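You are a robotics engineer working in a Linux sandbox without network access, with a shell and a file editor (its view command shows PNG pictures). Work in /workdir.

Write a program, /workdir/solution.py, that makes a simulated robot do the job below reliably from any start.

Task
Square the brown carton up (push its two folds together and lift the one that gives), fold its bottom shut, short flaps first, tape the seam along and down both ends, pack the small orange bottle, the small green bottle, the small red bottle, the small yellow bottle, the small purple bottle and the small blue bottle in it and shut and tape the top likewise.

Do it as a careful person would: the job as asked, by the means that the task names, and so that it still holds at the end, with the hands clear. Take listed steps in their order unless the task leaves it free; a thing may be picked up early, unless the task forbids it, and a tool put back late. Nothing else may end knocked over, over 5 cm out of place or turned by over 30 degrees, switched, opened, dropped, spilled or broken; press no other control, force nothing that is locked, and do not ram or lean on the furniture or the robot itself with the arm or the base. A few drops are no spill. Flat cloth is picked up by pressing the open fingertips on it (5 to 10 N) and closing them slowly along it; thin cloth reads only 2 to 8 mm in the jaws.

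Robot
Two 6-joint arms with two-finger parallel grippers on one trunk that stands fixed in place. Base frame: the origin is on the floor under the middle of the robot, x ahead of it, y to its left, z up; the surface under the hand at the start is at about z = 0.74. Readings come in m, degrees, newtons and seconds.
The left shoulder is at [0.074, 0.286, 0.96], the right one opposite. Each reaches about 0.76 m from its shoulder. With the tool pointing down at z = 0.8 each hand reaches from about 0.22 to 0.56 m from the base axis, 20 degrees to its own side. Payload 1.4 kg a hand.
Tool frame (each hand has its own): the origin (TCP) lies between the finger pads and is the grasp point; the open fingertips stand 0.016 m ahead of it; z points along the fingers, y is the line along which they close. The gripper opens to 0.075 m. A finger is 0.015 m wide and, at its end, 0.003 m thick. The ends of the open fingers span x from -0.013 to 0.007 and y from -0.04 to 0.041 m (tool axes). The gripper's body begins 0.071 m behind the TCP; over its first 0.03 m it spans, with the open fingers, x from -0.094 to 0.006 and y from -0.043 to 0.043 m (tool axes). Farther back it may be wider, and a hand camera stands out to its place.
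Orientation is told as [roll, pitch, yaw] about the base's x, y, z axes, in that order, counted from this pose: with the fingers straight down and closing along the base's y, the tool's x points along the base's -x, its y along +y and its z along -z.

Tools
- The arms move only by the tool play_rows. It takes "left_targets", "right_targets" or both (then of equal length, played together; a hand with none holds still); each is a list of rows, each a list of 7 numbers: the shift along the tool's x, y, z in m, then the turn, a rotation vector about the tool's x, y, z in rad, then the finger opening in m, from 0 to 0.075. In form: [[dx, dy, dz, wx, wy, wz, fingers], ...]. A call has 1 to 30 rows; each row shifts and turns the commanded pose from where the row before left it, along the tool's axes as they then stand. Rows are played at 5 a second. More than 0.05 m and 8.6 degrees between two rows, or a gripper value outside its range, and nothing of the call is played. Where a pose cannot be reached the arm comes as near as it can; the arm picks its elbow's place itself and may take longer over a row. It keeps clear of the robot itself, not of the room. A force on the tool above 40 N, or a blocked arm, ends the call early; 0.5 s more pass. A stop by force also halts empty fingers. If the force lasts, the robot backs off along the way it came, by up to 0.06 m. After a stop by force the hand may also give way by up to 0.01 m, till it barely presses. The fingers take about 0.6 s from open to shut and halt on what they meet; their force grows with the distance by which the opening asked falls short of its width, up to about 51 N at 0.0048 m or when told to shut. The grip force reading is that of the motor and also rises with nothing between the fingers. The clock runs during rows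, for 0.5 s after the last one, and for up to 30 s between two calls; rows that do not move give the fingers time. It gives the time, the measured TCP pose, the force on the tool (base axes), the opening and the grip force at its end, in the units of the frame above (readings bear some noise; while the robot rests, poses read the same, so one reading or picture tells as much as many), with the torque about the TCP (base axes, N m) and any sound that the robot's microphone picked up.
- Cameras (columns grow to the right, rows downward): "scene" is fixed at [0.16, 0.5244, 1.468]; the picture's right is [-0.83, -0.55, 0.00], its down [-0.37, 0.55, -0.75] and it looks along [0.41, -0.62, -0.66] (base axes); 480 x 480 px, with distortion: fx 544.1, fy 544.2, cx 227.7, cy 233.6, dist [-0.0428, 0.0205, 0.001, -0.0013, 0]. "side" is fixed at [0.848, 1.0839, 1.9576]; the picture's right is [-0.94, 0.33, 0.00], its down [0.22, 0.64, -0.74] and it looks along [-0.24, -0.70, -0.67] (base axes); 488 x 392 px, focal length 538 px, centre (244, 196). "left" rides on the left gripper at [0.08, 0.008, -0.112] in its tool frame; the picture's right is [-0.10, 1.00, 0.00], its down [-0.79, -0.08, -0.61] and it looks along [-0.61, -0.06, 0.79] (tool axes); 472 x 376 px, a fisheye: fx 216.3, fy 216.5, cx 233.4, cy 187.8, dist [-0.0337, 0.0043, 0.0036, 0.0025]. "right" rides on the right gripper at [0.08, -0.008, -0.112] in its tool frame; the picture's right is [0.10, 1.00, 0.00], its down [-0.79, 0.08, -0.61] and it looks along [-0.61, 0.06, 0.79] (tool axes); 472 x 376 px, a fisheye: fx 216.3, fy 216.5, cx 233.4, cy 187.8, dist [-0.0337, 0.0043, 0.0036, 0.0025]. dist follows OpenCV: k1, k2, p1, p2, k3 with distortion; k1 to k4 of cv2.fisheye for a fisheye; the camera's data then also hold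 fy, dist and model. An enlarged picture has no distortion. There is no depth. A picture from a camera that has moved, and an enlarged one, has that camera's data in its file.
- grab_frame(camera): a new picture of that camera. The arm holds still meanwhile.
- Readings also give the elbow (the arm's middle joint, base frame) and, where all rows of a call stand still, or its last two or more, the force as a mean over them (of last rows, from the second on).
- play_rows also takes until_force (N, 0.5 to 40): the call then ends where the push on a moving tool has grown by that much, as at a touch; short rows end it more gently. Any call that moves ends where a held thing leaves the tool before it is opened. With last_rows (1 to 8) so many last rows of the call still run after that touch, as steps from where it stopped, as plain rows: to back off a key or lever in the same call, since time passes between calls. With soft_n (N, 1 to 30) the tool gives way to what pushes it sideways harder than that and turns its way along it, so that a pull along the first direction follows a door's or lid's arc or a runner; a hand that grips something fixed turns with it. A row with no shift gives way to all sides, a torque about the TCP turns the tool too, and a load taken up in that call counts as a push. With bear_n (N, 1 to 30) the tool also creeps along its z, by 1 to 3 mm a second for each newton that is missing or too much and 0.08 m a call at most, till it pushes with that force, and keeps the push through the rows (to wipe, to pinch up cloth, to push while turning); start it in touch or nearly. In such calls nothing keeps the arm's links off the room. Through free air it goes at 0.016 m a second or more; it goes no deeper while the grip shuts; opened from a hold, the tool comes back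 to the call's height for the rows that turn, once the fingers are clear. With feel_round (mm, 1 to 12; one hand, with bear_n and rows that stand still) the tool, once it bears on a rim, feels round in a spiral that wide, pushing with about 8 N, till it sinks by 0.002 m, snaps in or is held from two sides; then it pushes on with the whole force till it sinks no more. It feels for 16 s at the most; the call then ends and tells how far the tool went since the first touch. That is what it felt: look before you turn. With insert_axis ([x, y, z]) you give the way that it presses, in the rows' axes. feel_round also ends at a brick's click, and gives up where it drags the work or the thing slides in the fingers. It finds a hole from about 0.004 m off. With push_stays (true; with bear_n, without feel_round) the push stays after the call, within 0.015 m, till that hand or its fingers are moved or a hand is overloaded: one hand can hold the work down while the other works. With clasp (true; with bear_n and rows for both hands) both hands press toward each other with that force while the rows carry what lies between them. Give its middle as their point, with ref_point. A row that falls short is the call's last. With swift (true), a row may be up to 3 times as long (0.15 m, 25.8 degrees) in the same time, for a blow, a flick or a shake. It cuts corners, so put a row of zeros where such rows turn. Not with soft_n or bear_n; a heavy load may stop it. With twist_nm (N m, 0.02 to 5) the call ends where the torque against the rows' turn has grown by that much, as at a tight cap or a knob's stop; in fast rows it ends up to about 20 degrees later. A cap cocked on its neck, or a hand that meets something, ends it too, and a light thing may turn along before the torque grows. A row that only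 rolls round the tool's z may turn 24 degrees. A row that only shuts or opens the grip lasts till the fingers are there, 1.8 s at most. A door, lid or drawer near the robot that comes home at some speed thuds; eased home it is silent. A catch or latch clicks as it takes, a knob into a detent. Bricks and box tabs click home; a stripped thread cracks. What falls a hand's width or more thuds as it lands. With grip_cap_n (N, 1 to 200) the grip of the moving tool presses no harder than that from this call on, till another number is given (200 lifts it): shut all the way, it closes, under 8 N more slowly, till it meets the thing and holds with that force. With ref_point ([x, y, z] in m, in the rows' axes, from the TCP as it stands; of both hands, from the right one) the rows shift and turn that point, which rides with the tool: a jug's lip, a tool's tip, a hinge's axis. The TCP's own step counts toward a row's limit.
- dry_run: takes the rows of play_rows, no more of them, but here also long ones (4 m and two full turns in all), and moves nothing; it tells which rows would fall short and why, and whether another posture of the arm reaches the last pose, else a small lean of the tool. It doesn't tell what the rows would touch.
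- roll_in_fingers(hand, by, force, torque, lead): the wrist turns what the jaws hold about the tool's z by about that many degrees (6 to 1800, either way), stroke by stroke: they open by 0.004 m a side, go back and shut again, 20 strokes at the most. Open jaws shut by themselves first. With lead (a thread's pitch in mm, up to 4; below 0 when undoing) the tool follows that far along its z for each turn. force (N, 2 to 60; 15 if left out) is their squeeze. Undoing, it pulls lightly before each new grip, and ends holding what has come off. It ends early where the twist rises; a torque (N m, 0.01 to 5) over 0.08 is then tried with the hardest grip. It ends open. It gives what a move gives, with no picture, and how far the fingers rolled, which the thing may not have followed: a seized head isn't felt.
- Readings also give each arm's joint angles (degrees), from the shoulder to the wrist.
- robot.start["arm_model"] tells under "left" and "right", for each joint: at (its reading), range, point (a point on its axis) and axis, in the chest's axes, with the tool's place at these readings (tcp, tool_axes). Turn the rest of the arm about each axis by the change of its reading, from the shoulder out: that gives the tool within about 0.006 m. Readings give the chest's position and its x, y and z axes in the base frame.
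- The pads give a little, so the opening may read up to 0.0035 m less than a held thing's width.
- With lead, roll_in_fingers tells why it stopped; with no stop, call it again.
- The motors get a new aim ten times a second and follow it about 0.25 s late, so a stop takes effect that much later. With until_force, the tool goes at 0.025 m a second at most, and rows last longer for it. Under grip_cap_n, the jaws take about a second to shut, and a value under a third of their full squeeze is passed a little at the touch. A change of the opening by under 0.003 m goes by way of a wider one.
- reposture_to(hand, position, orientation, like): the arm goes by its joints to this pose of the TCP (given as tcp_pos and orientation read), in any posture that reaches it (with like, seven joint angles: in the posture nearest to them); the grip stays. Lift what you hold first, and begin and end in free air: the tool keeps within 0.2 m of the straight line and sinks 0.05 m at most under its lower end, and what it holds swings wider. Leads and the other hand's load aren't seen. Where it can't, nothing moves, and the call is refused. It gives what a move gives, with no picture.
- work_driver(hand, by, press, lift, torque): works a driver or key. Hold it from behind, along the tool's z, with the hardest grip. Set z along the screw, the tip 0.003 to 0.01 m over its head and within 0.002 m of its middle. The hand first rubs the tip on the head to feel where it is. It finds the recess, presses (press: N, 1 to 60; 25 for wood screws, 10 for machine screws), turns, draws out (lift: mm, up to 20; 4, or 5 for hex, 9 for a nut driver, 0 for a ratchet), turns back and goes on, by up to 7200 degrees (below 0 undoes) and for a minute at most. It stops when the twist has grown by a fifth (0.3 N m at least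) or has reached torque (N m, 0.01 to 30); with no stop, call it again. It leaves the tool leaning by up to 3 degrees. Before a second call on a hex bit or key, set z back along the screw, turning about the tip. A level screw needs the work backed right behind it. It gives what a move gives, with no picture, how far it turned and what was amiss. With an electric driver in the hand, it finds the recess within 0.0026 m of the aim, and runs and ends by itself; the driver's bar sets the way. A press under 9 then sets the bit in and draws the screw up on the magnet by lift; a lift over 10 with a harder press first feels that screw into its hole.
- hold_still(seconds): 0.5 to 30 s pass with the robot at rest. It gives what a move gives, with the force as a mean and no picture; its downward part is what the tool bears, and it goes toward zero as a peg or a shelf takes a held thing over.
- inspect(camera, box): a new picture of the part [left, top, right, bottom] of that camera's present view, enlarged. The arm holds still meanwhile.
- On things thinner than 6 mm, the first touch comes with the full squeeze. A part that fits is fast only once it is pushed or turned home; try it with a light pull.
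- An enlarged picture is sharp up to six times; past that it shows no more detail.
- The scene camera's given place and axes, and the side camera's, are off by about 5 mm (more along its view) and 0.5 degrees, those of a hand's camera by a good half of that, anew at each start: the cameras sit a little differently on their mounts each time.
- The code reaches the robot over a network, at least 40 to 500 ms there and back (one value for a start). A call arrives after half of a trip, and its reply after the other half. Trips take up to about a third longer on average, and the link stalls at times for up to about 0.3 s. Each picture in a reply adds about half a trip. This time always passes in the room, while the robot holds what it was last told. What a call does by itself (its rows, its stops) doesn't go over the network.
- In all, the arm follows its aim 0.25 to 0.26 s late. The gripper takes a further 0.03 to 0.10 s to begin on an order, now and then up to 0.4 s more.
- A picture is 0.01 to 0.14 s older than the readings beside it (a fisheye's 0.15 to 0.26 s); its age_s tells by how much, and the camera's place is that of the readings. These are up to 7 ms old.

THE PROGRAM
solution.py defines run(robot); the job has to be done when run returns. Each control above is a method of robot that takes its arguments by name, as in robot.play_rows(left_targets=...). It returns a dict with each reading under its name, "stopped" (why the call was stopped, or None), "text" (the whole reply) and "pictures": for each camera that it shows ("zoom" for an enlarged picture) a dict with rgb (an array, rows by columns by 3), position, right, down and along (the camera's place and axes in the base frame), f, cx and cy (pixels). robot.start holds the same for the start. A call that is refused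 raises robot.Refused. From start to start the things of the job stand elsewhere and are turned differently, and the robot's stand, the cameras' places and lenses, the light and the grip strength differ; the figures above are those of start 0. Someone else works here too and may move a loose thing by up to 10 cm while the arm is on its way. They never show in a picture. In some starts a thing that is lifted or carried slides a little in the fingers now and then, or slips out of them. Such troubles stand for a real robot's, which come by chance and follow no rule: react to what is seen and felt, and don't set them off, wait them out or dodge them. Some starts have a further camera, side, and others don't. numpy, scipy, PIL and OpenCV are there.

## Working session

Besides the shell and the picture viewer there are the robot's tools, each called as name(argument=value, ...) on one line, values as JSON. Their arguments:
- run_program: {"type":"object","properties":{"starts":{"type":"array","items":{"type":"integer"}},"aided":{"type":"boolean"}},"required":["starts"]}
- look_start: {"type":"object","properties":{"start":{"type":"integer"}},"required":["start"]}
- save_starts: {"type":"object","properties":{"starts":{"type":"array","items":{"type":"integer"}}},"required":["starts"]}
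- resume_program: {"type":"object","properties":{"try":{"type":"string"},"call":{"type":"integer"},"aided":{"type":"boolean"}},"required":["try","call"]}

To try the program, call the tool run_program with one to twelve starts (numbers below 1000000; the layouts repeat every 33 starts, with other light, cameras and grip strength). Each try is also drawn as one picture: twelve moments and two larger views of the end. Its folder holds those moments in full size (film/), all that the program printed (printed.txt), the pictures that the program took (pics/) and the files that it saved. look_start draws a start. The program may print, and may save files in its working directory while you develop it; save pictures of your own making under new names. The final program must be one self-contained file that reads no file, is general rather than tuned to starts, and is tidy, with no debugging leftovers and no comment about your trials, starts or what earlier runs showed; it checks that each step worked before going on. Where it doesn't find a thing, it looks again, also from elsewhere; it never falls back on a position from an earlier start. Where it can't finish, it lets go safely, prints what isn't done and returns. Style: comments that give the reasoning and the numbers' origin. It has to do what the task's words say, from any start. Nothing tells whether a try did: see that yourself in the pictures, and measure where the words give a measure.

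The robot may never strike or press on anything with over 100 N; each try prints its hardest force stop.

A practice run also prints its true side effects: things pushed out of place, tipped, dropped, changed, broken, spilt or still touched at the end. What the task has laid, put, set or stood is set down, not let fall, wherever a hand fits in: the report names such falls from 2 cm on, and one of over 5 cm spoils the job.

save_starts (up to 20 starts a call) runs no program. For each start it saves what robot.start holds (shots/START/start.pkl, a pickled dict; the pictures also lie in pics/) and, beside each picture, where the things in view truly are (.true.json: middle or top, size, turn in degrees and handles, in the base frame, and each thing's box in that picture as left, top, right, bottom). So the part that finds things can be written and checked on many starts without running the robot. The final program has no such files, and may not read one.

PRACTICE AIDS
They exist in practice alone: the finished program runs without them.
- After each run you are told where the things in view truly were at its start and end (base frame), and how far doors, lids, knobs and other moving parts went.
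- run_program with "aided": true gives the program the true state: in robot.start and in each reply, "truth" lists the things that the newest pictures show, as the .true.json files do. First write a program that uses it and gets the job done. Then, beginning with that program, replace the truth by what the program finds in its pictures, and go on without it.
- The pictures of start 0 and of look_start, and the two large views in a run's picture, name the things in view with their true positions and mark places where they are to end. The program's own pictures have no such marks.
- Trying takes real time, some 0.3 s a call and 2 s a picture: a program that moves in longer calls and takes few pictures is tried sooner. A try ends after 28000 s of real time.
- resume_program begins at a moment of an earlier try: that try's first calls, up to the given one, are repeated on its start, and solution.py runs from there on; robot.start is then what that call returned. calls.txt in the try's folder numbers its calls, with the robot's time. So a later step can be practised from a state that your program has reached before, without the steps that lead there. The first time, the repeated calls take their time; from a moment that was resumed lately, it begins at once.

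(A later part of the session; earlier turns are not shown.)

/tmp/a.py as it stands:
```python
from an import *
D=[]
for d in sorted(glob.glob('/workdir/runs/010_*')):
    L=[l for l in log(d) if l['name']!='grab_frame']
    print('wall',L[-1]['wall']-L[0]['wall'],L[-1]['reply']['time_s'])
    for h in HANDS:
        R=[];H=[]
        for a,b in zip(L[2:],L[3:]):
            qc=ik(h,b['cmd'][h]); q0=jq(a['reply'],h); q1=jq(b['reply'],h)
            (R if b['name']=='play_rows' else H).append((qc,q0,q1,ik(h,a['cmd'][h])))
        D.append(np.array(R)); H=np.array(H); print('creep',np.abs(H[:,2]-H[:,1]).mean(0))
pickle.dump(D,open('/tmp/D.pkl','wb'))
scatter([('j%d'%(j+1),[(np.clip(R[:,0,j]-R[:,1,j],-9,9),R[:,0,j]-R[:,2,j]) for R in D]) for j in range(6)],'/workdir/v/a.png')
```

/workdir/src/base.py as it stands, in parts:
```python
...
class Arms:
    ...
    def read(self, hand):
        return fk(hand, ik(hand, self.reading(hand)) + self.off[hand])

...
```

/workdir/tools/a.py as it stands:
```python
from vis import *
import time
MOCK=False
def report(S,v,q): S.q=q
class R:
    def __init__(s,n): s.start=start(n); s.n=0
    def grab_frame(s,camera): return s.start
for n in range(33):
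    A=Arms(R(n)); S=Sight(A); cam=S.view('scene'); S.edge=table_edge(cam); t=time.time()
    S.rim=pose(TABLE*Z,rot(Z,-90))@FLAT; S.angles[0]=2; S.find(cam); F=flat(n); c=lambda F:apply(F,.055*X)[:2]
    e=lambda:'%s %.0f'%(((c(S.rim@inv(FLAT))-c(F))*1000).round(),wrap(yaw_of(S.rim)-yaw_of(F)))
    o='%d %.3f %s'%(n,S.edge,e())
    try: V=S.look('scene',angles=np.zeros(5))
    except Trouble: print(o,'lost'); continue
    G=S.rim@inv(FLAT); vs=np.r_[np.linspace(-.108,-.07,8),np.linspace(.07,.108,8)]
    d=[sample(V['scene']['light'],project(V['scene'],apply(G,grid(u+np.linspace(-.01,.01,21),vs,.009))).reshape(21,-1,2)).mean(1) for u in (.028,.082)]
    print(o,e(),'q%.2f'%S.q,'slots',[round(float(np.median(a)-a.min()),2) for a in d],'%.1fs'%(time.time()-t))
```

```bash
cd /workdir; cat src/old/e7.py src/old/e9.py src/old/e11.py src/old/e14.py src/old/e15.py; cat tools/mock.py; cat tools/q.py
```

```text
def frame():
    c = TRUTH['brown carton']; return pose(vec(*c['centre'][:2], TABLE), rot(Z, c['yaw']))
def either(h, p, R):
    return max((R, R @ rot(Z, 180)), key=lambda R: margin(h, at(p, R)))
def open_up(robot, A, V=0):
    u, v = frame()[:3, 0], frame()[:3, 1]
    P = lambda a, b, z: apply(frame(), vec(a, b, z))
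    RL = lambda l: rot(v, -l) @ axes(-Z, x=-v)
    RR = lambda l: rot(v, l) @ axes(-Z, x=-v)
    uu = 0.125
    hold = P(uu, 0.015, 0.01); RH = rot(u, 8) @ RR(30)
    R = rot(u, 28) @ rot(v, -15) @ axes(-Z, x=-u)
    A.play({'left': A.swing('left', at(P(uu, -0.135, 0.12), R), 0), 'right': A.swing('right', at(hold + 0.15 * Z + 0.05 * u, RH), 0)})
    A.both(at(P(uu, -0.133, 0.025), R), at(hold + 0.02 * Z, RH)); A.settle(*HANDS, within=0.003)
    A.both(at(P(uu, -0.133, 0), R), at(hold, RH), (-3 * Z, -6 * Z), speed=0.04); state(A, 'down')
    A.move('right', at(hold - 0.03 * v, RH), push=-4 * Z - 3 * v, speed=0.03); state(A, 'dragged')
    A.both(at(A.tip('left'), R), at(A.tip('right'), RH), (3 * v, -13 * Z - v), speed=0.03); state(A, 'in')
    p0 = A.tip('left')
    for a in (10, 20, 35, 50, 70, 90, 105):
        out, nrm = -v * cosd(a) + Z * sind(a), v * sind(a) + Z * cosd(a)
        A.move('left', at(p0 + 0.055 * (out + v) + 0.006 * Z * sind(a), R), push=3 * nrm * min(1, a / 25) - 4 * out * cosd(a), speed=0.04); state(A, 'a%d' % a, ['left'])
    robot.grab_frame(camera='left')
    A.both(at(P(uu, -0.11, 0.07), R), at(A.tip('right'), RH)); state(A, 'off', [])
    A.both(at(P(0.055, -0.11, 0.07), R), at(hold + 0.12 * Z + 0.05 * u, RH)); state(A, 'later', [])
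    if not MOCK and TRUTH['brown carton back bottom flap']['now'] > -50: return
    u, v = frame()[:3, 0], frame()[:3, 1]
    RP = rot(u, 25) @ rot(v, -25) @ axes(-Z, x=-u)
    RG = rot(v, 35) @ axes(-Z, x=u)
    A.both(at(P(0.055, -0.11, 0.07), RP), at(P(0.18, -0.066, 0.11), RG), grips=(0, 0.05))
    A.both(at(P(0.055, -0.082, 0.022), RP), at(P(0.16, -0.066, 0.035), RG), speed=0.08); A.settle('left'); state(A, 'pin?')
    A.move('left', at(P(0.055, -0.080, 0), RP), push=-13 * Z, speed=0.04); state(A, 'pin'); robot.grab_frame(camera='left')
    A.fingers('right', 0)
    p0 = A.tip('right')
    for a in (10, 20, 35, 50, 65, 75):
        out, nrm = u * cosd(a) + Z * sind(a), -u * sind(a) + Z * cosd(a)
        f = 3.5 * nrm * min(1, a / 14)
        A.both(None, at(p0 + 0.11 * (out - u), RG), (-14 * Z - (f @ u) * u * 0.5, f), speed=0.04); state(A, 'w%d' % a)
    zoom(robot, 'side', P(0.05, 0, 0.05), 0.2)
    A.both(None, at(p0 + 0.11 * (u * cosd(60) + Z * sind(60) - u), RG), (-5 * Z, NONE), speed=0.06); A.fingers('right', 0.04); state(A, 'released')
    A.both(at(P(0.04, -0.15, 0.05), RP), shifted(A.goal['right'], 0.06 * Z + 0.05 * u))
    u, v = frame()[:3, 0], frame()[:3, 1]
    a0 = 60 if MOCK else TRUTH['brown carton left wall']['now']
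    if a0 < 15: return
    C = frame()
    corner = lambda a: apply(C, vec(0.087 + 0.10 * cosd(a), 0, 0.10 * sind(a)))
    A.both([at(P(-0.06, -0.15, 0.08), RL(30)), at(P(-0.11, -0.08, 0.07), RL(38)), at(P(-0.10, 0, 0.025), RL(38))], at(corner(a0) + 0.05 * u + 0.05 * Z, RR(38)), grips=(0, 0))
    TL = at(P(-0.095, 0, 0), RL(38))
    A.both(TL, at(corner(a0) + 0.02 * u, RR(38)), (-3 * Z, NONE), speed=0.04)
    C = shifted(C, -0.009 * u)
    A.both(TL, at(corner(a0), RR(38)), (-3 * Z, -2 * u), speed=0.03); state(A, 'in')
    for a in np.linspace(a0, 104, 6)[1:]:
        d = u * (0.16 + 0.11 * cosd(a)) + Z * 0.11 * sind(a); f = d * 0.35 * min(1, (a - a0) / 14) / (0.0176 * sind(a))
        A.both(TL, at(corner(a), RR(38)), ((f @ u) * u * 0.7 - 3 * Z, -f), speed=0.04); state(A, 'w%d' % a)
    zoom(robot, 'side', P(0.05, 0, 0.05), 0.2)
    A.both(TL, at(corner(88), RR(38)), speed=0.04)
    A.both(shifted(TL, -0.02 * u + 0.03 * Z), at(corner(90) + 0.03 * u, RR(38)), speed=0.06); state(A, 'free')
    return True

def run(robot):
    robot, A = begin(robot)
    open_up(robot, A, VAR)
    zoom(robot, 'side', frame()[:3, 3], 0.2)

def frame():
    c = TRUTH['brown carton']; return pose(vec(*c['centre'][:2], TABLE), rot(Z, c['yaw']))
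def rim():
    c = TRUTH['brown carton']; R = rot(Z, c['yaw']); return pose(c['centre'] + R @ vec(0, 0.0568, 0.063), R)
def onflap(K, n, a, along, rho=.04):
    n = vec(*n); h = .08 * n - .004 * Z if n[0] else .055 * n
    return apply(K, h + rho * (Z * cosd(a) - n * sind(a)) + .005 * (n * cosd(a) + Z * sind(a)) + along * (Y if n[0] else X))
def flapforce(K, n, a):
    n = vec(*n); return -(3.5 if n[0] else 5.5) * np.clip(a / 15, 0, 1) * K[:3, :3] @ (n * cosd(a) + Z * sind(a))
def stand(robot, A):
    F = frame(); u, v = F[:3, 0], F[:3, 1]
    H = lambda b: at(vec(.082 + .027 * sind(b), -.059 - .027 * cosd(b), .075), rot(Z, b) @ rot(X, 65) @ axes(-Z, x=-Y))
    A.solids = lying(F, 90, 53); A.travel('left', at(vec(0.3, 0.42, 0.95), DOWN))
    R = tool(20, -20, 45); D = lambda a: at(apply(F, vec(0.02, -0.063 - 0.04 * cosd(a) + 0.004 * sind(a), 0.116 + 0.04 * sind(a) + 0.004 * cosd(a))), R)
    A.travel('right', shifted(D(70), 0.02 * Z), 0)
    A.play({'right': [(D(a), 0, -4 * np.clip((50 - a) / 25, 0, 1) * Z) for a in range(64, -22, -7)]}); state(A, 'flat', ['right'])
    A.move('right', D(30)); state(A, 'flat', [])
    A.solids = lying(F, 90, 0); F = frame()
    A.travel('right', shifted(F @ H(10), -0.05 * v + 0.02 * Z), 0.06)
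    A.move('right', F @ H(10), speed=0.08); A.settle('right'); A.fingers('right', 0); state(A, 'grip', ['right'])
    M0 = F @ pose(0.0585 * Z); hold = inv(M0) @ F @ H(10)
    rows = []
    for s in np.linspace(0, 1, 10):
        a = 88 * s
        rows.append(pose(vec(*(M0[:2, 3] * (1 - s) + s * vec(0.40, 0.09)), TABLE + 0.012 + 0.0585 * cosd(a) + 0.118 * sind(a)), rot(Z, atan2d(u[1], u[0]) * (1 - s) - 130 * s) @ rot(X, -a)) @ hold)
    A.move('right', rows); state(A, 'up', ['right'])
    A.move('right', shifted(rows[-1], -0.012 * Z), speed=0.04); state(A, 'down', ['right'])
    A.fingers('right', 0.05); A.move('right', A.goal['right'] @ pose(-0.06 * Z)); A.move('right', at(vec(0.35, -0.1, 0.97), tool(40, -40, 45)))
    zoom(robot, 'side', vec(0.42, 0.09, 0.85), 0.2); A.fingers('right', 0); state(A, 'stood', [])
def shut(robot, A, K):
    u, v = K[:3, 0], K[:3, 1]; W = K[:3, :3] @ rot(Z, 130)
    RL = K[:3, :3] @ rot(X, 28) @ axes(-Z, x=-Y); R1 = W @ tool(42, -48, 55); R2 = W @ tool(19, -46, -10)
    L = lambda a, rho=0.042: at(onflap(K, -X, a, -0.004, rho) + 0.04 * u - 0.002 * u * sind(a), RL)
    R = lambda a: at(onflap(K, X, a, 0.028, 0.034), R1)
    A.solids = standing(K)
    A.travel('left', shifted(L(0, 0.02), -0.012 * u + 0.055 * Z), OPEN); A.travel('right', shifted(R(0), 0.02 * u), 0)
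    A.move('left', shifted(L(0, 0.02), -0.012 * u)); A.both(L(0, 0.02), shifted(R(0), 0.003 * u)); A.settle(*HANDS); state(A, 'ready')
    for aa in (np.arange(0, 45, 5), np.arange(45, 96, 5)):
        A.play({'left': [(L(0, 0.02), OPEN, -(flapforce(K, X, a) @ u) * u * 0.7) for a in aa], 'right': [(R(a), 0, flapforce(K, X, a)) for a in aa]}); state(A, 'short1')
    A.move('left', [shifted(L(0, 0.025), -0.008 * u), shifted(L(0), -0.008 * u)]); A.settle('left')
    for aa in (np.arange(0, 45, 5), np.arange(45, 96, 5)):
        A.play({'left': [(L(a), OPEN, flapforce(K, -X, a)) for a in aa], 'right': [(R(95), 0, -5 * Z - (flapforce(K, -X, a) @ u) * u * 0.5) for a in aa]}); state(A, 'short2')
    zoom(robot, 'side', K[:3, 3], 0.2); robot.grab_frame(camera='right')
    B = lambda a: at(onflap(K, Y, a, 0.036), R2)
    A.both(None, [shifted(R(95), 0.02 * Z), at(apply(K, vec(0.11, 0.03, 0.04)), R1)], (-7 * Z, NONE))
    A.solids = standing(K, (90, 90)); A.travel('right', shifted(B(0), 0.015 * v)); A.settle('right'); state(A, 'round')
    aa = np.arange(0, 46, 5)
    A.play({'left': [(L(95), OPEN, -7 * Z - flapforce(K, Y, a) @ v * v * 0.5) for a in aa], 'right': [(B(a), 0, flapforce(K, Y, a)) for a in aa]}); state(A, 'far')
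    zoom(robot, 'side', K[:3, 3], 0.2); robot.grab_frame(camera='right')
    A.move('right', push=-8 * Z - 2 * v); A.move('left', L(95) @ pose(-0.09 * Z), speed=0.08); state(A, 'out')
    A.play({'right': [(B(a), 0, -7 * Z) for a in range(50, 96, 8)]}); state(A, 'far90')
    N = lambda a: at(onflap(K, -Y, a, -0.025), K[:3, :3] @ rot(Y, -25) @ rot(X, 30) @ axes(-Z, x=-Y))
    A.solids = standing(K, (90, 90), (0, 90)); A.travel('left', shifted(N(0), -0.015 * v), 0); A.settle('left')
    for aa in (np.arange(0, 45, 5), np.arange(45, 96, 5)):
        A.play({'left': [(N(a), 0, flapforce(K, -Y, a)) for a in aa], 'right': [(B(92), 0, -14 * Z - (flapforce(K, -Y, a) @ v) * v * 0.5) for a in aa]}); state(A, 'near')
    zoom(robot, 'side', K[:3, 3], 0.2); robot.hold_still(seconds=5)
    A.both([N(70), N(45), shifted(N(30), 0.03 * Z)], [B(70), B(45), shifted(B(30), 0.03 * Z)], speed=0.05); state(A, 'free')
    A.travel('left', at(vec(0.3, 0.42, 0.95), DOWN)); zoom(robot, 'side', K[:3, 3], 0.2); A.fingers('left', OPEN); state(A, 'end', [])
def straighten(robot, A, K):
    H = lambda a, rho=0.028: K @ pose(vec(0.035, 0.055, 0), rot(X, a)) @ at(vec(0, 0.002, rho), rot(Y, 42) @ axes(-Z, x=X))
    A.solids = standing(K, (0, 0), (0, -53)); A.travel('right', H(-45) @ pose(-0.05 * Z), 0.06)
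    A.move('right', H(-45), speed=0.08); A.settle('right'); A.fingers('right', 0); state(A, 'g', ['right'])
    A.move('right', [H(a) for a in range(-38, 16, 7)], push=-3 * Z); state(A, 'straight', ['right'])
    A.move('right', H(0)); A.fingers('right', 0.05); A.move('right', H(0) @ pose(-0.06 * Z)); robot.grab_frame(camera='side'); A.fingers('right', 0); state(A, 'off', [])
def run(robot):
    robot, A = begin(robot, (23, 56))
    try:
        straighten(robot, A, rim())
        shut(robot, A, rim())
    except Trouble: zoom(robot, 'side', vec(0.42, 0.09, 0.9), 0.2)

def onflap(K, n, a, along, rho=.04):
    n = vec(*n); h = .08 * n - .004 * Z if n[0] else .055 * n
    return apply(K, h + rho * (Z * cosd(a) - n * sind(a)) + .0035 * (n * cosd(a) + Z * sind(a)) + along * (Y if n[0] else X))
def flapnormal(K, n, a): return K[:3, :3] @ (n * cosd(a) + Z * sind(a))
def flapforce(K, n, a, rho=0.04):
    return -(0.19 if n[0] else 0.27) / rho * np.clip(0.3 + a / 20, 0, 1) * flapnormal(K, n, a)
def touch(p, R, normal, y=0.0):
    """The pose in which the fingertip's foremost corner is at p on a face."""
    return at(p, R, TIP + vec(-0.005 * np.tanh(4 * normal @ R[:, 0]), y, 0))
def level(f): return f * vec(1, 1, 0)
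def endwall(S, s):
    """The rim as it would be if the carton were squared about one end wall."""
    return turned(S.rim, apply(S.rim, s * LONG * X), Z, S.angles[0] - 90)
def shut(robot, A, S):
    RL = rot(X, 28) @ axes(-Z, x=-Y); R1 = lambda a: tool(58 - a / 8, -22 + a / 20, 108); R2 = tool(0, -52, -40)
    G = at(vec(-0.082, -0.004, 0.016), RL)
    A.travel('left', endwall(S, -1) @ G @ pose(-0.08 * Z), 0.06); S.look('scene', 'left')
    T = endwall(S, -1) @ G
    A.move('left', [T @ pose(-0.06 * Z), T], speed=0.08); A.fingers('left', 0); state(A, 'held', ['left'])
    K = pose(vec(0.41, 0.09, 0.921), rot(Z, -160)); u, v = K[:3, 0], K[:3, 1]
    A.move('left', [shifted(T, 0.01 * Z), shifted(K @ G, 0.01 * Z), K @ G], speed=0.06); state(A, 'placed', ['left'])
    S.rim = K @ G @ inv(T) @ S.rim; A.solids = S.solids()
    R = lambda a: touch(onflap(blend(endwall(S, 1), endwall(S, -1), min(a / 50, 1)), X, a, 0.026, 0.038), R1(a), flapnormal(K, X, a), -0.0385)
    A.travel('right', shifted(R(0), 0.04 * u), OPEN); S.look('scene', 'right')
    a = S.angles[1]; A.move('right', [shifted(R(a), 0.025 * u), shifted(R(a), 0.006 * u)], speed=0.06); A.settle('right'); state(A, 'ready'); A.both(None, R(a), (1.5 * u, -1.5 * u)); T = A.goal['left']
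    for aa in np.arange(5, 101, 5).reshape(4, -1):
        aa = np.minimum(aa, 92)
        A.follow({'left': [(T, 0, -level(flapforce(K, X, a, 0.038))) for a in aa], 'right': [(R(a), OPEN, flapforce(K, X, a, 0.038)) for a in aa]}, *HANDS); state(A, 'short1')
        if not MOCK and (skew() < 70 or TRUTH['brown carton right bottom flap']['now'] < aa[-1] - 30): raise Trouble
    A.trim['left'] = NONE; S.rim = endwall(S, -1); S.angles[:2] = 90
    L = lambda a, rho=0.043: at(onflap(S.rim, -X, a, -0.005, rho) + 0.0375 * u + 0.0025 * Z, S.rim[:3, :3] @ RL)
    A.follow({'left': [(T, OPEN, NONE)] * 3, 'right': A.path('right', push=A.push['right'])}, 'right')
    A.move('left', shifted(L(0), -0.018 * u), speed=0.08); S.look('left', shift=0.7, turn=4); state(A, 'ready2'); T = A.goal['right']
    A.move('left', shifted(L(0), -0.006 * u), speed=0.06); A.settle('left'); state(A, 'ready2'); A.both(L(0), None, (2 * u, A.push['right'] - 1.5 * u)); state(A, 'ready2')
    for aa in np.arange(5, 101, 5).reshape(4, -1):
        aa = np.minimum(aa, 93)
        A.follow({'left': [(L(a), OPEN, flapforce(K, -X, a) - 1.5 * cosd(a) * Z) for a in aa], 'right': [(T, OPEN, flapforce(K, X, 90, 0.038) - 0.8 * level(flapforce(K, -X, a))) for a in aa]}, *HANDS); state(A, 'short2')
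        if not MOCK and (skew() < 70 or TRUTH['brown carton left bottom flap']['now'] < aa[-1] - 30): raise Trouble
    zoom(robot, 'side', K[:3, 3], 0.2); S.angles[2] = 90; T = A.goal['left']
    if not MOCK and min(TRUTH['brown carton %s bottom flap' % h]['now'] for h in HANDS) < 70: return
    B = lambda a: touch(onflap(S.rim, Y, a, 0.0, 0.04), R2, flapnormal(K, Y, a))
    A.trim['right'] = NONE
    A.follow({'left': A.path('left', push=-7 * Z), 'right': A.path('right', [shifted(A.goal['right'], d) for d in (0.01 * Z + 0.008 * u, 0.025 * Z + 0.07 * u)])}, 'left')
    A.follow({'left': A.path('left', push=-7 * Z)}, 'left')
    A.solids = S.solids(); A.travel('right', shifted(B(0), 0.04 * v)); S.look('right', shift=0.7, turn=4); a = S.angles[3]; A.move('right', [shifted(B(a), 0.025 * v), shifted(B(a), 0.006 * v)], speed=0.06); A.settle('right'); state(A, 'round'); A.move('right', B(a), push=-2 * v); T = A.goal['left']
    for aa in np.arange(3, 46, 3).reshape(3, -1):
        A.follow({'left': [(T, OPEN, -7 * Z - 0.9 * level(flapforce(K, Y, a))) for a in aa], 'right': [(B(a), 0, flapforce(K, Y, a)) for a in aa]}, *HANDS); state(A, 'far')
    zoom(robot, 'side', K[:3, 3], 0.2)
    if not MOCK and TRUTH['brown carton back bottom flap']['now'] < 30: return
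    A.trim['left'] = NONE
    A.both(None, None, (-6 * Z, -6 * Z - 1.5 * v)); A.move('left', T @ pose(-0.09 * Z), speed=0.08); state(A, 'out')
    A.play({'right': [(B(a), 0, -6 * Z - 2 * v * cosd(a)) for a in range(50, 91, 8)]}); A.trim['right'] = NONE; A.move('right', push=-12 * Z); state(A, 'far90')
    RN = K[:3, :3] @ rot(X, 55) @ axes(-Z, x=-Y); S.angles[3] = 90
    N = lambda a: touch(onflap(S.rim, -Y, a, -0.012), RN, flapnormal(K, -Y, a))
    A.solids = S.solids(); A.travel('left', shifted(N(0), -0.04 * v), 0); S.look('left', shift=1, turn=4); a = S.angles[4]; A.move('left', [shifted(N(a), -0.025 * v), shifted(N(a), -0.006 * v)], speed=0.06); A.settle('left'); A.move('left', N(a), push=2 * v); T = A.goal['right']
    for aa in np.arange(5, 91, 5).reshape(3, -1):
        A.follow({'left': [(N(a), 0, flapforce(K, -Y, a)) for a in aa], 'right': [(T, 0, -12 * Z - 0.6 * level(flapforce(K, -Y, a))) for a in aa]}, 'left'); state(A, 'near')
    zoom(robot, 'side', K[:3, 3], 0.2); robot.hold_still(seconds=3)
    A.trim['left'] = NONE
    A.both([N(70), N(45), shifted(N(30), 0.03 * Z)], [B(70), B(45), shifted(B(30), 0.03 * Z)], speed=0.05); state(A, 'free')
    S.angles[3:5] = 50; A.solids = S.solids()
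    A.travel('left', at(vec(0.3, 0.42, 0.95), DOWN)); S.look('scene', 'right'); A.fingers('left', OPEN); state(A, 'end', [])
def run(robot):
    robot, A = begin(robot, (26, 68)); S = robot.S
    try:
        A.fingers('left', 0.06); S.rim = rim(); S.angles[0] = 80; A.solids = S.solids()
        shut(robot, A, S)
    except Trouble: zoom(robot, 'side', vec(0.42, 0.09, 0.9), 0.2)

def run(robot):
    robot, A = begin(robot, (34, 153)); S = robot.S
    try:
        G = pose(vec(0.565, 0.363, 0.769), rot(Z, 2))
        G2 = at(apply(G, ROLL) + vec(-0.02, 0.008, 0), rot(Z, 63), ROLL)
        Q = lambda: S.rim @ pose(NONE, rot(Z, 180))
        side = lambda s, a, y, rho, off=0.0: vec(s, y * (WIDE - rho * sind(a) + (CARD + off) * cosd(a)), rho * cosd(a) + (CARD + off) * sind(a))
        force = lambda a, y, f: Q()[:3, :3] @ vec(0, -y * 0.5 * cosd(a), -1) * f
        W = 0.072
        L = lambda a, off=0.0: Q() @ at(side(-0.058, a, 1, 0.043, off), rot(X, -33) @ rot(Y, -20) @ rot(Z, -90) @ DOWN, TIP + 0.002 * X)
        R = lambda a, off=0.0: Q() @ at(side(0.06, a, -1, 0.036, off), rot(Z, 55) @ rot(Y, -36) @ DOWN, TIP + vec(0.004, -W / 2 - 0.001, 0))
        aR, aL = S.angles[3:5]
        A.both(L(aL, 0.008), shifted(R(aR, 0.012), 0.02 * Z), grips=(0, W), speed=0.05); A.settle('left')
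        A.move('left', L(aL), push=force(aL, 1, 2)); state(A, 'touch')
        for ss in np.linspace(0.1, 1.1, 9).reshape(3, 3):
            A.follow({'left': [(L(a), 0, force(a, 1, min(9, 2 + (a - aL) / 2.5))) for a in np.interp(ss, (0, 1), (aL, 90))]}, 'left'); state(A, 'press', ['left'])
        S.angles[4] = 90; S.look('right', shift=0.7, turn=4); aR = S.angles[3]
        A.move('right', R(aR, 0.008), speed=0.05); A.settle('right'); A.move('right', R(aR), push=force(aR, -1, 2))
        for ss in np.linspace(0.1, 1.1, 9).reshape(3, 3):
            A.follow({'right': [(R(a), W, force(a, -1, min(10, 2 + (a - aR) / 2.5))) for a in np.interp(ss, (0, 1), (aR, 90))]}, 'right'); state(A, 'press', ['right'])
        A.trim['left'] = NONE; A.trim['right'] = NONE
        A.both(shifted(L(90), 0.03 * Z), None, (NONE, -17 * Z), speed=0.03); state(A, 'held'); zoom(robot, 'side', S.rim[:3, 3], 0.15)
        if not MOCK and min(TRUTH['brown carton %s bottom flap' % h]['now'] for h in ('front', 'back')) < 75: return
        S.angles[3:5] = 90; A.solids = S.solids() + gun_solids(G2)
        A.travel('left', shifted(G2 @ WORK_GRIP, 0.08 * Z), 0.055); G3 = true_gun(robot); print(G2[:3, 3])
        take_gun(A, G2 if MOCK else G3, WORK_GRIP); A.solids = S.solids()
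        A.point['left'] = apply(inv(WORK_GRIP), ROLLER)
        U = lambda s, z, lean, y=0.0: Q() @ upright(s, z, lean, y) @ WORK_GRIP
        A.travel('left', U(-0.13, -0.05, -5)); A.settle('left'); state(A, 'before')
        zoom(robot, 'scene', apply(Q(), -0.06 * X), 0.15); zoom(robot, 'side', apply(Q(), -0.06 * X), 0.2); robot.grab_frame(camera='left'); robot.grab_frame(camera='right'); A.fingers('left', 0); state(A, 'end')
    except Trouble: zoom(robot, 'side', vec(0.42, 0.09, 0.9), 0.3)

def run(robot):
    robot, A = begin(robot, (41, 249)); S = robot.S
    try:
        S.rim = rim(); A.solids = S.solids() + bottles()
        Q = lambda: S.rim @ pose(NONE, rot(Z, 180)); e = Q()[:3, 0]
        U = lambda s, z, lean, y=0.0: Q() @ upright(s, z, lean, y) @ WORK_GRIP
        where = lambda: apply(inv(Q()), A.tip('left'))
        A.move('right', A.goal['right'] @ pose(-0.04 * Z), speed=0.05)
        A.travel('left', pose(vec(0.5, 0.36, 0.85), rot(Z, 80)) @ WORK_GRIP)
        A.travel('right', viewpoint(A, 'right', apply(Q(), vec(0.085, 0, -0.04)), e), OPEN); robot.grab_frame(camera='right')
        zoom(robot, 'scene', Q()[:3, 3], 0.12); zoom(robot, 'side', Q()[:3, 3], 0.12)
        R = Q() @ at(vec(0.05, -0.03, 0.0035), rot(Z, 55) @ rot(Y, -35) @ DOWN)
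        A.travel('right', shifted(R, 0.03 * Z), 0); A.move('right', R, push=-16 * Z, speed=0.03); state(A, 'holder')
        A.travel('left', U(-0.125, -0.05, -15)); A.move('left', U(-0.103, -0.05, -15), speed=0.04); A.settle('left')
        for f, z in ((5, -0.05), (5, -0.04), (8, -0.04), (8, -0.02), (8, -0.002)):
            A.both(U(-0.0955, z, -15), None, (f * e, -16 * Z - 0.6 * f * e), speed=0.02); state(A, 'wall %s' % where().round(3), ['left'])
        s0 = where()[0]
        for z in np.arange(0.003, 0.04, 0.005):
            A.both(U(-0.0955, z, -15), None, (3 * e, -14 * Z - e), speed=0.03); state(A, 'up %s' % where().round(3), ['left'])
            if where()[0] > s0 + 0.01: break
        A.move('left', U(-0.065, 0.018, -15), push=-8 * Z, speed=0.02); state(A, 'top', ['left'])
        A.move('left', U(-0.03, 0.018, -15), push=-8 * Z, speed=0.02); state(A, 'top', ['left'])
        for z in (0.05, 0.08, 0.11):
            A.move('left', U(-0.03, z, -15), speed=0.04); state(A, 'lift', ['left'])
        zoom(robot, 'scene', Q()[:3, 3], 0.15)
        A.move('right', A.goal['right'] @ pose(-0.04 * Z), speed=0.05)
        A.travel('left', pose(vec(0.5, 0.36, 0.85), rot(Z, 80)) @ WORK_GRIP)
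        A.travel('right', viewpoint(A, 'right', apply(Q(), vec(-0.085, 0, -0.04)), -e), OPEN); robot.grab_frame(camera='right')
        zoom(robot, 'scene', Q()[:3, 3], 0.12); A.fingers('left', 0); state(A, 'end')
    except Trouble: zoom(robot, 'side', vec(0.42, 0.09, 0.9), 0.3)
"""kinematic stand-in for smoke tests: mock.py start [start...]"""
import sys,pickle,runpy,json,glob,io,contextlib
from an import *
class Robot:
    class Refused(Exception): pass
    def __init__(s,n):
        s.start=pickle.load(open('/workdir/shots/%d/start.pkl'%(n%33),'rb')); s.T={h:rd(s.start,h) for h in HANDS}; s.w={h:.075 for h in HANDS}; s.t=0; s.n=0
    def reply(s):
        s.n+=1; r=dict(time_s=s.t,stopped=None,text='',pictures=s.start['pictures'])
        for h in HANDS:
            r.update({h+'_tcp_pos':s.T[h][:3,3],h+'_orientation':Rotation.from_matrix(s.T[h][:3,:3]@DOWN).as_euler('xyz',degrees=True),h+'_ft_force':[0,0,0],h+'_moment':[0,0,0],h+'_grip_width':s.w[h],h+'_grip_force':0,h+'_joint angles':np.insert(ik(h,s.T[h]),2,0)})
        return r
    def play_rows(s,**k):
        hs=[h for h in HANDS if h+'_targets' in k]; n=len(k[hs[0]+'_targets']); assert 1<=n<=30; worst=1; low=9
        for i in range(n):
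            for h in hs:
                r=np.array(k[h+'_targets'][i]); assert np.linalg.norm(r[:3])<=.05 and np.degrees(np.linalg.norm(r[3:6]))<=8.6 and 0<=r[6]<=.075,r
                s.T[h]=s.T[h]@pose(r[:3],Rotation.from_rotvec(r[3:6]).as_matrix()); s.w[h]=r[6]
            (a,ra),(b,rb)=[body(h,s.T[h],s.w[h]) for h in HANDS]
            worst=min(worst,(np.linalg.norm(a[:,None]-b,axis=2)-ra[:,None]-rb).min())
        if worst<.008: print('   call %d after %s: arms %.0f mm apart'%(s.n+1,vars(s).get('tag'),worst*1000))
        s.t+=n*.2+.8; return s.reply()
    def __getattr__(s,name):
        def f(**k):
            r=s.reply(); r['pictures']=dict(r['pictures'],zoom=r['pictures']['scene']); return r
        return f
if __name__=='__main__':
    for n in map(int,sys.argv[1:]):
        g={}; exec(compile(open('/workdir/solution.py').read(),'solution.py','exec'),g); g['STARTNO']=n; g['VAR']=n//33%4; g['state']=lambda A,tag='',*a,**k:setattr(r,'tag',tag); g['MOCK']=True; Ar=g['Arms']; Ar.read=(lambda f: lambda s,h: s.goal[h] if h in s.goal else f(s,h))(Ar.read)
        os.chdir('/tmp'); r=Robot(n); b0=g.get('begin')
        def begin(robot,resume=None):
            R,A=b0(robot,resume); r.T=dict(A.cmd); r.w=dict(A.grip); A.last=r.reply(); r.n=R.n; return R,A
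        g['begin']=begin; g['run'](r); print('mock',n,'ok %.0f s %d calls'%(r.t,r.n))
from vis import *
def ff(h,T,f,ref=TIP):
    q=ik(h,T); return fk(h,q+np.degrees(jacobian(h,q,ref).T@f/STIFF))
def rep(fr):
    o=[9e9]*5
    for L,wl,fl,R,wr,fr_ in fr:
        for k,(a,b) in enumerate(((L,R),(None if L is None else ff('left',L,fl),ff('right',R,fr_)))):
            B=body('right',b,wr); o[1]=min(o[1],margin('right',b)); o[4]=min(o[4],1000*room(B,FIXED[1:]))
            if a is not None: A=body('left',a,wl); o[0]=min(o[0],margin('left',a)); o[2+k]=min(o[2+k],1000*apart(A,B)); o[4]=min(o[4],1000*room(A,FIXED[1:]))
    return 'jl %3.0f jr %3.0f aa %3.0f cmd %3.0f plate %3.0f'%tuple(min(x,999) for x in o)
def scoop(F,lean=35,inp=30,uu=.155,pin=(.11,.03),pl=(12,30,0)):
    R=rot(X,lean)@rot(Y,inp)@axes(-Z,x=X); fr=[]
    L=F@at(vec(*pin,.01),rot(X,pl[0])@rot(Y,-pl[1])@rot(Z,pl[2])@axes(-Z,x=-X))
    for a in (0,30,60,100):
        out=-Y*cosd(a)+Z*sind(a); n=Y*sind(a)+Z*cosd(a)
        fr.append((L,0,-12*Z,F@at(vec(uu,-.063,0)+(.052+.02*(a==0))*out,R,TIP+.03*Y),.06,F[:3,:3]@n*5*(a>0)))
    return fr
def opening(K,inp=30,fa=50,ll=20,share=0):
    fr=[]
    for a in (2,30,60,90,135):
        k=K@pose(vec(.055*cosd(a),.055*sind(a)-.055,0)*(1-2*share)); c=vec(cosd(a),sind(a),0); n=K[:3,:3]@vec(-sind(a),cosd(a),0)*5*(a>2)
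        L=k@at(-.055*c+vec(.055,-.002,.033),rot(Y,ll)@axes(-Z,x=X))
        R=k@pose(.055*c+.045*X,rot(X,-fa))@at(vec(0,.002,.028),rot(Y,inp)@axes(-Z,x=X))
        fr.append((L,0,-n,R,0,n))
        if a==2: fr.append((L@pose(-.05*Z),.04,NONE,R,0,NONE))
    return fr
```

```bash
cd /workdir; for r in 039 040 041; do echo "=== $r"; sed -n '/^def run/,$p' runs/${r}_start26/solution.py; grep -v '^      >' runs/${r}_start26/out.txt | cut -c1-200 | head -40; done; cat tools/an.py; cat tools/tr.py
```

```text
=== 039
def run(robot):
    robot, A = begin(robot, (38, 194)); S = robot.S
    try:
        Q = lambda: S.rim @ pose(NONE, rot(Z, 180))
        U = lambda s, z, lean, y=0.0: Q() @ upright(s, z, lean, y) @ WORK_GRIP
        e = Q()[:3, 0]
        def pics(s): zoom(robot, 'scene', apply(Q(), s * X), 0.11); zoom(robot, 'side', apply(Q(), s * X), 0.11)
        where = lambda: apply(inv(Q()), A.tip('left'))
        s0 = where()[0]
        for z in np.arange(0.003, 0.04, 0.005):
            A.move('left', U(-0.0955, z, -5), push=3 * e, speed=0.03); state(A, 'up %s' % where().round(3), ['left'])
            if where()[0] > s0 + 0.013: break
        A.move('left', U(-0.065, 0.018, -5), push=-8 * Z, speed=0.02); state(A, 'top', ['left'])
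        A.follow({'left': A.path('left', U(-0.045, 0.018, -5), push=-10 * Z, speed=0.02)}); state(A, 'top', ['left'])
        pics(-0.06); robot.grab_frame(camera='right')
        A.move('right', A.goal['right'] @ pose(-0.04 * Z), speed=0.03); state(A, 'let go', ['left'])
        A.travel('right', Q() @ at(vec(0.0, -0.13, 0.02), rot(Z, 55) @ rot(Y, -20) @ DOWN))
        A.move('left', U(0.0, 0.018, 5), push=-10 * Z, speed=0.03); state(A, 'top', ['left'])
        A.move('left', U(0.04, 0.018, 15), push=-10 * Z, speed=0.03); state(A, 'top', ['left'])
        pics(0); robot.grab_frame(camera='right'); A.fingers('left', 0); state(A, 'end')
    except Trouble: zoom(robot, 'side', vec(0.42, 0.09, 0.9), 0.3)
up [-0.091  0.001  0.004] #195 | l e(4 3 1; 0 -1 0) F(-3.0 -0.6 -5.7) w21.8 | C [0.396, 0.133, 0.858] y-164 t90 bB90 W86 fB90 lB90 rB90 | G [0.254, 0.037, 1.055] y27 t89
up [-0.07   0.001  0.021] #196 | l e(25 8 13; -0 -5 3) F(-0.1 1.0 -5.4) w21.8 | C [0.396, 0.133, 0.858] y-164 t90 bB90 W86 fB90 lB90 rB90 | G [0.267, 0.041, 1.069] y15 t90
top #197 | l e(2 0 -3; 0 -0 0) F(-1.4 1.7 3.0) w21.8 | C [0.396, 0.133, 0.858] y-164 t90 bB90 W86 fB90 lB90 rB90 | G [0.287, 0.043, 1.07] y28 t89
top #198 | l e(-12 -3 -4; -0 2 -2) F(-2.4 -0.6 5.7) w21.8 | C [0.396, 0.133, 0.858] y-164 t90 bB90 W86 fB90 lB90 rB90 | G [0.296, 0.047, 1.072] y35 t88
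let go #204 | l e(-10 -2 -4; -0 2 -2) F(-1.4 0.7 5.7) w21.8 | C [0.397, 0.13, 0.858] y-165 t90 bB90 W86 fB90 lB90 rB90 | G [0.299, 0.048, 1.072] y34 t89
top #206 | l e(-18 -1 -5; -0 3 -2) F(-1.6 0.3 5.4) w21.8 | C [0.397, 0.131, 0.858] y-165 t90 bB90 W86 fB90 lB90 rB90 | G [0.361, 0.066, 1.082] y-179 t88
top #207 | l e(-23 -0 -5; -0 4 -2) F(-3.0 -0.6 4.6) w21.8 | C [0.397, 0.131, 0.858] y-165 t90 bB90 W86 fB90 lB90 rB90 | G [0.423, 0.083, 1.085] y-173 t88
end #211 | l e(-23 -0 -5; -0 4 -2) F(-2.2 -0.7 4.9) w21.8 | r e(3 -2 6; 0 -0 -0) F(-0.8 -0.4 -0.3) w72.5 | C [0.397, 0.131, 0.858] y-165 t90 bB90 W86 fB90 lB90 rB90 | G [0.423, 0.083, 1.085] y-173 t88
=== 040
def run(robot):
    robot, A = begin(robot, (39, 211)); S = robot.S
    try:
        Q = lambda: S.rim @ pose(NONE, rot(Z, 180))
        U = lambda s, z, lean, y=0.0: Q() @ upright(s, z, lean, y) @ WORK_GRIP
        e = Q()[:3, 0]
        def pics(s): zoom(robot, 'side', apply(Q(), vec(s, 0, -0.02)), 0.1); robot.grab_frame(camera='right')
        where = lambda: apply(inv(Q()), A.tip('left'))
        A.move('left', U(0.06, 0.016, 52), push=-7 * Z + 2 * e, speed=0.03, spin=15); state(A, 'lean', ['left'])
        R = Q() @ at(vec(-0.02, -0.04, 0.0035), rot(Z, 70) @ rot(Y, -35) @ DOWN)
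        A.fingers('right', 0); A.travel('right', shifted(R, 0.015 * Z)); A.settle('right'); A.move('right', R, push=-14 * Z, speed=0.03); state(A, 'holder')
        z0 = where()[2]
        for s in np.arange(0.08, 0.125, 0.006):
            A.move('left', U(s, 0.013, 52), push=-3 * Z + 2 * e, speed=0.03); state(A, 'edge %s' % where().round(3), ['left'])
            if where()[2] < z0 - 0.012: break
        A.both(U(0.097, -0.015, 52), None, (-6 * e - 2 * Z, -14 * Z + 3 * e), speed=0.02); state(A, 'wall %s' % where().round(3))
        pics(0.08)
        for z in (-0.04, -0.07):
            A.move('left', U(0.097, z, 52), push=-6 * e - 2 * Z, speed=0.03); state(A, 'down %s' % where().round(3), ['left'])
        pics(0.08)
        for lean in (40, 28, 16):
            T = Q() @ at(vec(0.085, -0.046, 0)[[0, 2, 1]], upright(0, 0, lean)[:3, :3], vec(0.131, -0.025, 0)) @ WORK_GRIP
            A.move('left', T, push=-6 * e - 2 * Z, speed=0.03, spin=15); state(A, 'tilt %s' % where().round(3), ['left'])
        pics(0.08)
        A.both(shifted(T, 0.03 * e), None, (NONE, -14 * Z), speed=0.02); state(A, 'off %s' % where().round(3), ['left'])
        pics(0.08); A.fingers('left', 0); state(A, 'end')
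    except Trouble: zoom(robot, 'side', vec(0.42, 0.09, 0.9), 0.3)
lean #212 | l e(13 8 -4; 1 -4 1) F(-3.4 -0.8 2.4) w21.8 | C [0.4, 0.132, 0.861] y-165 t90 bB90 W86 fB90 lB90 rB90 | G [0.548, 0.119, 1.066] y-166 t89
holder #218 | l e(14 8 -5; 1 -4 2) F(-2.9 0.4 2.4) w21.8 | r e(-9 -4 1; -1 1 0) F(-2.1 -0.7 20.0) w0.0 | C [0.397, 0.132, 0.858] y-165 t90 bB90 W86 fB90 lB90 rB90 | G [0.549, 0.12, 1.066] y-166 t90
edge [ 0.105  0.004 -0.004] #219 | l e(23 10 -16; 2 -6 2) F(-2.7 0.1 -4.7) w21.8 | C [0.396, 0.132, 0.858] y-165 t90 bB90 W86 fB90 lB90 rB90 | G [0.573, 0.125, 1.052] y-165 t89
wall [ 0.091  0.007 -0.019] #220 | l e(-7 5 -4; 0 -1 -2) F(1.9 0.2 -3.3) w21.8 | r e(-7 -5 1; -1 1 -0) F(-4.9 -2.2 17.8) w0.0 | C [0.396, 0.132, 0.858] y-165 t90 bB90 W86 fB90 lB90 rB90 | G [0.575, 0.
down [ 0.091  0.008 -0.041] #224 | l e(-8 6 -1; 0 -1 -2) F(5.5 1.2 -2.8) w21.8 | C [0.396, 0.133, 0.858] y-165 t90 bB90 W86 fB90 lB90 rB90 | G [0.574, 0.128, 1.008] y-168 t89
down [ 0.09   0.007 -0.071] #225 | l e(-8 5 -1; 0 -0 -2) F(5.5 1.1 -2.8) w21.8 | C [0.396, 0.133, 0.858] y-165 t90 bB90 W86 fB90 lB90 rB90 | G [0.575, 0.128, 0.978] y-168 t89
tilt [ 0.088  0.007 -0.073] #228 | l e(-12 4 -1; -1 4 1) F(9.9 2.4 -2.0) w21.8 | C [0.39, 0.134, 0.858] y-162 t90 bB90 W86 fB90 lB90 rB90 | G [0.555, 0.126, 0.984] y-166 t89
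tilt [ 0.1    0.007 -0.064] #229 | l e(-5 6 4; -1 2 1) F(8.9 3.0 1.2) w21.8 | C [0.389, 0.135, 0.858] y-161 t90 bB90 W86 fB90 lB90 rB90 | G [0.534, 0.121, 1.003] y-166 t89
tilt [ 0.108  0.003 -0.051] #230 | l e(0 3 13; -1 1 2) F(9.3 2.8 2.6) w21.8 | C [0.389, 0.135, 0.858] y-161 t90 bB90 W87 fB90 lB90 rB90 | G [0.509, 0.112, 1.02] y-164 t90
off [ 0.134  0.006 -0.063] #233 | l e(-5 5 1; 0 1 -0) F(-3.0 0.4 -4.7) w21.8 | C [0.389, 0.135, 0.858] y-161 t90 bB90 W87 fB90 lB90 rB90 | G [0.529, 0.113, 1.008] y-170 t89
end #236 | l e(-4 5 1; 0 0 -0) F(-2.5 -0.1 -4.2) w21.8 | r e(-10 -3 1; -0 2 -0) F(-1.0 -1.3 18.6) w0.0 | C [0.389, 0.135, 0.858] y-161 t90 bB90 W87 fB90 lB90 rB90 | G [0.529, 0.113, 1.008] y-170 t89
=== 041
def run(robot):
    robot, A = begin(robot, (40, 236)); S = robot.S
    try:
        Q = lambda: S.rim @ pose(NONE, rot(Z, 180))
        U = lambda s, z, lean, y=0.0: Q() @ upright(s, z, lean, y) @ WORK_GRIP
        def pics(): zoom(robot, 'side', apply(Q(), vec(0.13, 0, -0.07)), 0.075)
        where = lambda: apply(inv(Q()), A.tip('left'))
        for s, z, lean in ((0.15, -0.09, 16), (0.17, -0.11, 16), (0.19, -0.14, 10), (0.2, -0.145, 0), (0.24, -0.145, -20)):
            A.move('left', U(s, z, lean), speed=0.03, spin=20); state(A, 'at %s' % where().round(3), ['left']); pics()
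        robot.grab_frame(camera='right'); A.fingers('left', 0); state(A, 'end')
    except Trouble: zoom(robot, 'side', vec(0.42, 0.09, 0.9), 0.3)
at [ 0.148  0.006 -0.086] #237 | l e(-3 5 4; 0 -0 -0) F(-2.8 -0.5 -3.9) w21.8 | C [0.389, 0.135, 0.858] y-161 t90 bB90 W87 fB90 rB90 | G [0.542, 0.117, 0.984] y-169 t89
at [ 0.17   0.005 -0.108] #240 | l e(-1 5 2; 0 -0 -0) F(-2.3 -0.1 -3.6) w21.8 | C [0.389, 0.135, 0.858] y-161 t90 bB90 W87 fB90 rB90 | G [0.563, 0.122, 0.962] y-169 t89
at [ 0.192  0.004 -0.135] #242 | l e(1 4 5; 0 -1 -0) F(-0.6 0.5 -2.5) w21.8 | C [0.389, 0.135, 0.858] y-161 t90 bB90 W87 fB90 rB90 | G [0.57, 0.124, 0.933] y-172 t89
at [ 0.199  0.005 -0.152] #244 | l e(-2 5 -7; 0 1 0) F(3.2 -0.4 -5.3) w21.8 | C [0.389, 0.135, 0.858] y-161 t90 bB90 W87 fB90 lB90 rB90 | G [0.554, 0.122, 0.908] y134 t89
at [ 0.24   0.005 -0.152] #246 | l e(-1 5 -7; 0 1 0) F(1.1 0.6 -2.9) w21.8 | C [0.389, 0.135, 0.858] y-161 t90 bB90 W87 fB90 lB90 rB90 | G [0.55, 0.119, 0.884] y18 t89
end #249 | l e(-1 4 -7; 0 1 0) F(0.8 -0.0 -4.1) w21.8 | r e(-9 -2 1; 0 2 -0) F(-1.3 -1.0 18.7) w0.0 | C [0.389, 0.135, 0.858] y-161 t90 bB90 W87 fB90 lB90 rB90 | G [0.55, 0.119, 0.884] y18 t89
import sys,pickle,glob,json,os
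sys.path.insert(0,'/workdir/src'); sys.path.insert(0,'/workdir/tools')
from base import *
from cam import load
np.set_printoptions(precision=3,suppress=True,linewidth=200)
def log(d):
    f=open(d+'/log.pkl','rb'); L=[]
    while True:
        try: L.append(pickle.load(f))
        except EOFError: return L
def rd(r,h): return pose(r[h+'_tcp_pos'],Rotation.from_euler('xyz',r[h+'_orientation'],degrees=True).as_matrix()@DOWN)
def jq(r,h): return np.delete(r[h+'_joint angles'],2)
def scatter(sets,out,cols=3,w=480,h=300):
    ims=[]
    for title,series in sets:
        im=np.full((h,w,3),255,np.uint8); xs=np.concatenate([s[0] for s in series]); ys=np.concatenate([s[1] for s in series])
        x0,x1,y0,y1=xs.min(),xs.max(),ys.min(),ys.max()
        f=lambda x,y:(int(10+(x-x0)/(x1-x0+1e-12)*(w-20)),int(h-10-(y-y0)/(y1-y0+1e-12)*(h-35)))
        cv2.line(im,f(x0,0),f(x1,0),(200,200,200)); cv2.line(im,f(0,y0),f(0,y1),(200,200,200))
        for s,c in zip(series,[(0,0,255),(255,0,0),(0,150,0),(0,0,0),(0,150,255),(200,0,200)]*9):
            for x,y in zip(*s): cv2.circle(im,f(x,y),2,c,-1)
        cv2.putText(im,'%s x[%.3g,%.3g] y[%.3g,%.3g]'%(title,x0,x1,y0,y1),(5,15),0,0.5,(0,0,0),1); cv2.rectangle(im,(0,0),(w-1,h-1),0); ims.append(im)
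    while len(ims)%cols: ims.append(ims[0]*0)
    cv2.imwrite(out,np.vstack([np.hstack(ims[i:i+cols]) for i in range(0,len(ims),cols)]))
def things(n):
    T={}
    for f in glob.glob('/workdir/shots/%d/pics/*.true.json'%n):
        for t in json.load(open(f))['things']: T[t['name']]=t
    return T
"""tr.py run first last: per-call trace"""
from an import *
for l in log(glob.glob('../runs/%03d_*'%int(sys.argv[1]))[0] if sys.argv[1].isdigit() else '../runs/'+sys.argv[1]):
    r=l['reply']; t={x['name']:x for x in r.get('truth',[])}
    if int(sys.argv[2])<=l['n']<=int(sys.argv[3]) and 'left_tcp_pos' in r:
        c=t.get(sys.argv[5] if len(sys.argv)>5 else 'brown carton',{})
        print(l['n'],r['time_s'],c.get('centre'),c.get('yaw'),c.get('tilt'),*['%s%.0f'%(''.join(a[0] for a in n.split()[2:4]),v['now']) for n,v in t.items() if 'flap' in n and abs(v['now'])>2],*['| %s %s w%.0f'%(apply(rd(r,h),TIP),r[h+'_ft_force'],1000*r[h+'_grip_width']) for h in HANDS if len(sys.argv)<5 or h[0] in sys.argv[4]])
```

View /workdir/start0/pics/000_scene.png

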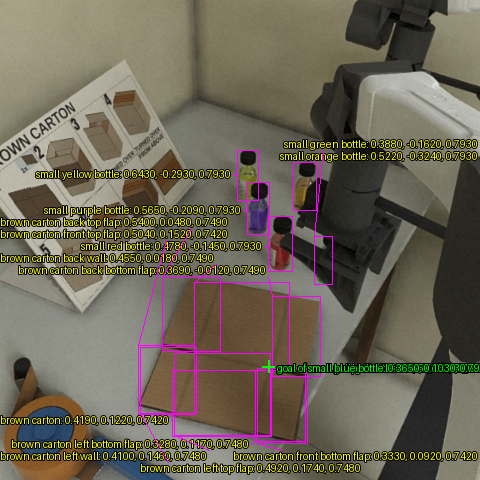

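```bash
cd /workdir/tools; python3 - <<'E'
s=open('a.py').read()
s=s.replace("MOCK=False\ndef report(S,v,q): S.q=q\n","import vis\nvis.MOCK=False\ndef report(S,v,q): S.q=q\nvis.report=report\n")
open('a.py','w').write(s)
E
python3 a.py
```

```text
0 0.299 [5. 7.] 2 [4. 2.] -0 q0.97 slots [0.72, 0.01] 0.6s
1 0.227 [-1.  3.] 1 [-3. -6.] 0 q0.97 slots [0.54, 0.0] 0.5s
2 0.259 [3. 7.] 1 [  7. -12.] 1 q0.97 slots [0.97, 0.0] 0.4s
3 0.307 [6. 0.] -1 [ 6. -1.] 0 q0.96 slots [0.92, 0.0] 0.4s
4 0.289 [-7. 18.] -179 [5. 7.] -180 q0.96 slots [0.01, 0.5] 0.4s
5 0.345 [ 1. 10.] 1 [1. 0.] 0 q0.97 slots [0.56, 0.0] 0.5s
6 0.239 [-3. 17.] 1 [-3.  4.] -1 q0.97 slots [0.77, 0.0] 0.6s
7 0.395 [ 6. -9.] 1 [ 3. -8.] 0 q0.97 slots [0.47, 0.02] 0.4s
8 0.245 [13. -7.] 1 [14. -9.] -0 q0.97 slots [0.72, 0.01] 0.4s
9 0.295 [-5. -3.] 2 [-2. -7.] -0 q0.97 slots [0.62, 0.01] 0.4s
10 0.245 [-0.  8.] 2 [-5.  4.] -0 q0.97 slots [1.71, 0.0] 0.5s
11 0.243 [-5. 11.] 1 [-4.  6.] 0 q0.97 slots [0.85, 0.02] 0.6s
12 0.237 [10.  8.] 2 [ 6. -1.] 0 q0.96 slots [0.87, 0.01] 0.4s
13 0.291 [ 2. -5.] -0 [-1.  0.] -0 q0.97 slots [0.72, 0.01] 0.4s
14 0.243 [ 3. -4.] -1 [ 5. -0.] -0 q0.97 slots [1.8, 0.0] 0.4s
15 0.259 [11.  6.] 1 [ 8. -0.] 0 q0.95 slots [0.81, 0.0] 0.4s
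16 0.251 [  5. -15.] -0 [ 3. -9.] 0 q0.94 slots [0.51, 0.0] 0.5s
17 0.359 [10.  1.] 1 [12. -5.] -1 q0.97 slots [0.78, 0.02] 0.4s
18 0.293 [ 3. -4.] 1 [ 0. -1.] -0 q0.97 slots [0.92, 0.01] 0.4s
19 0.247 [-1. 12.] 1 [-1.  3.] -0 q0.97 slots [0.54, 0.0] 0.4s
20 0.299 [ 1. -2.] 1 [ 1. -8.] 1 q0.95 slots [1.01, 0.01] 0.4s
21 0.351 [4. 3.] -1 [ 4. -3.] 0 q0.97 slots [0.66, 0.0] 0.5s
22 0.239 [15.  9.] -0 [16.  8.] 0 q0.97 slots [1.3, 0.01] 0.4s
23 0.291 [-7. 11.] 1 [-5.  1.] 0 q0.97 slots [0.54, 0.01] 0.4s
24 0.255 [ 7. 14.] 1 [7. 4.] 0 q0.97 slots [0.57, 0.0] 0.4s
25 0.403 [ 6. 13.] 2 [5. 3.] 0 q0.97 slots [0.6, 0.0] 0.4s
26 0.307 [7. 7.] 1 [ 7. -5.] 0 q0.97 slots [0.54, 0.01] 0.5s
27 0.255 [ 9. 21.] 2 [11. 11.] 0 q0.96 slots [0.37, 0.01] 0.4s
28 0.297 [1. 5.] 1 [-0. -3.] -0 q0.97 slots [0.55, 0.01] 0.4s
29 0.291 [3. 5.] 0 [0. 0.] -0 q0.97 slots [0.44, 0.0] 0.4s
30 0.349 [ 2. -2.] 178 [ 11. -18.] 179 q0.97 slots [0.01, 0.42] 0.4s
31 0.349 [-3. -1.] -178 [ 5. -4.] -179 q0.92 slots [0.01, 0.78] 0.5s
32 0.253 [7. 1.] 0 [ 7. -2.] -0 q0.97 slots [0.4, 0.0] 0.4s
```

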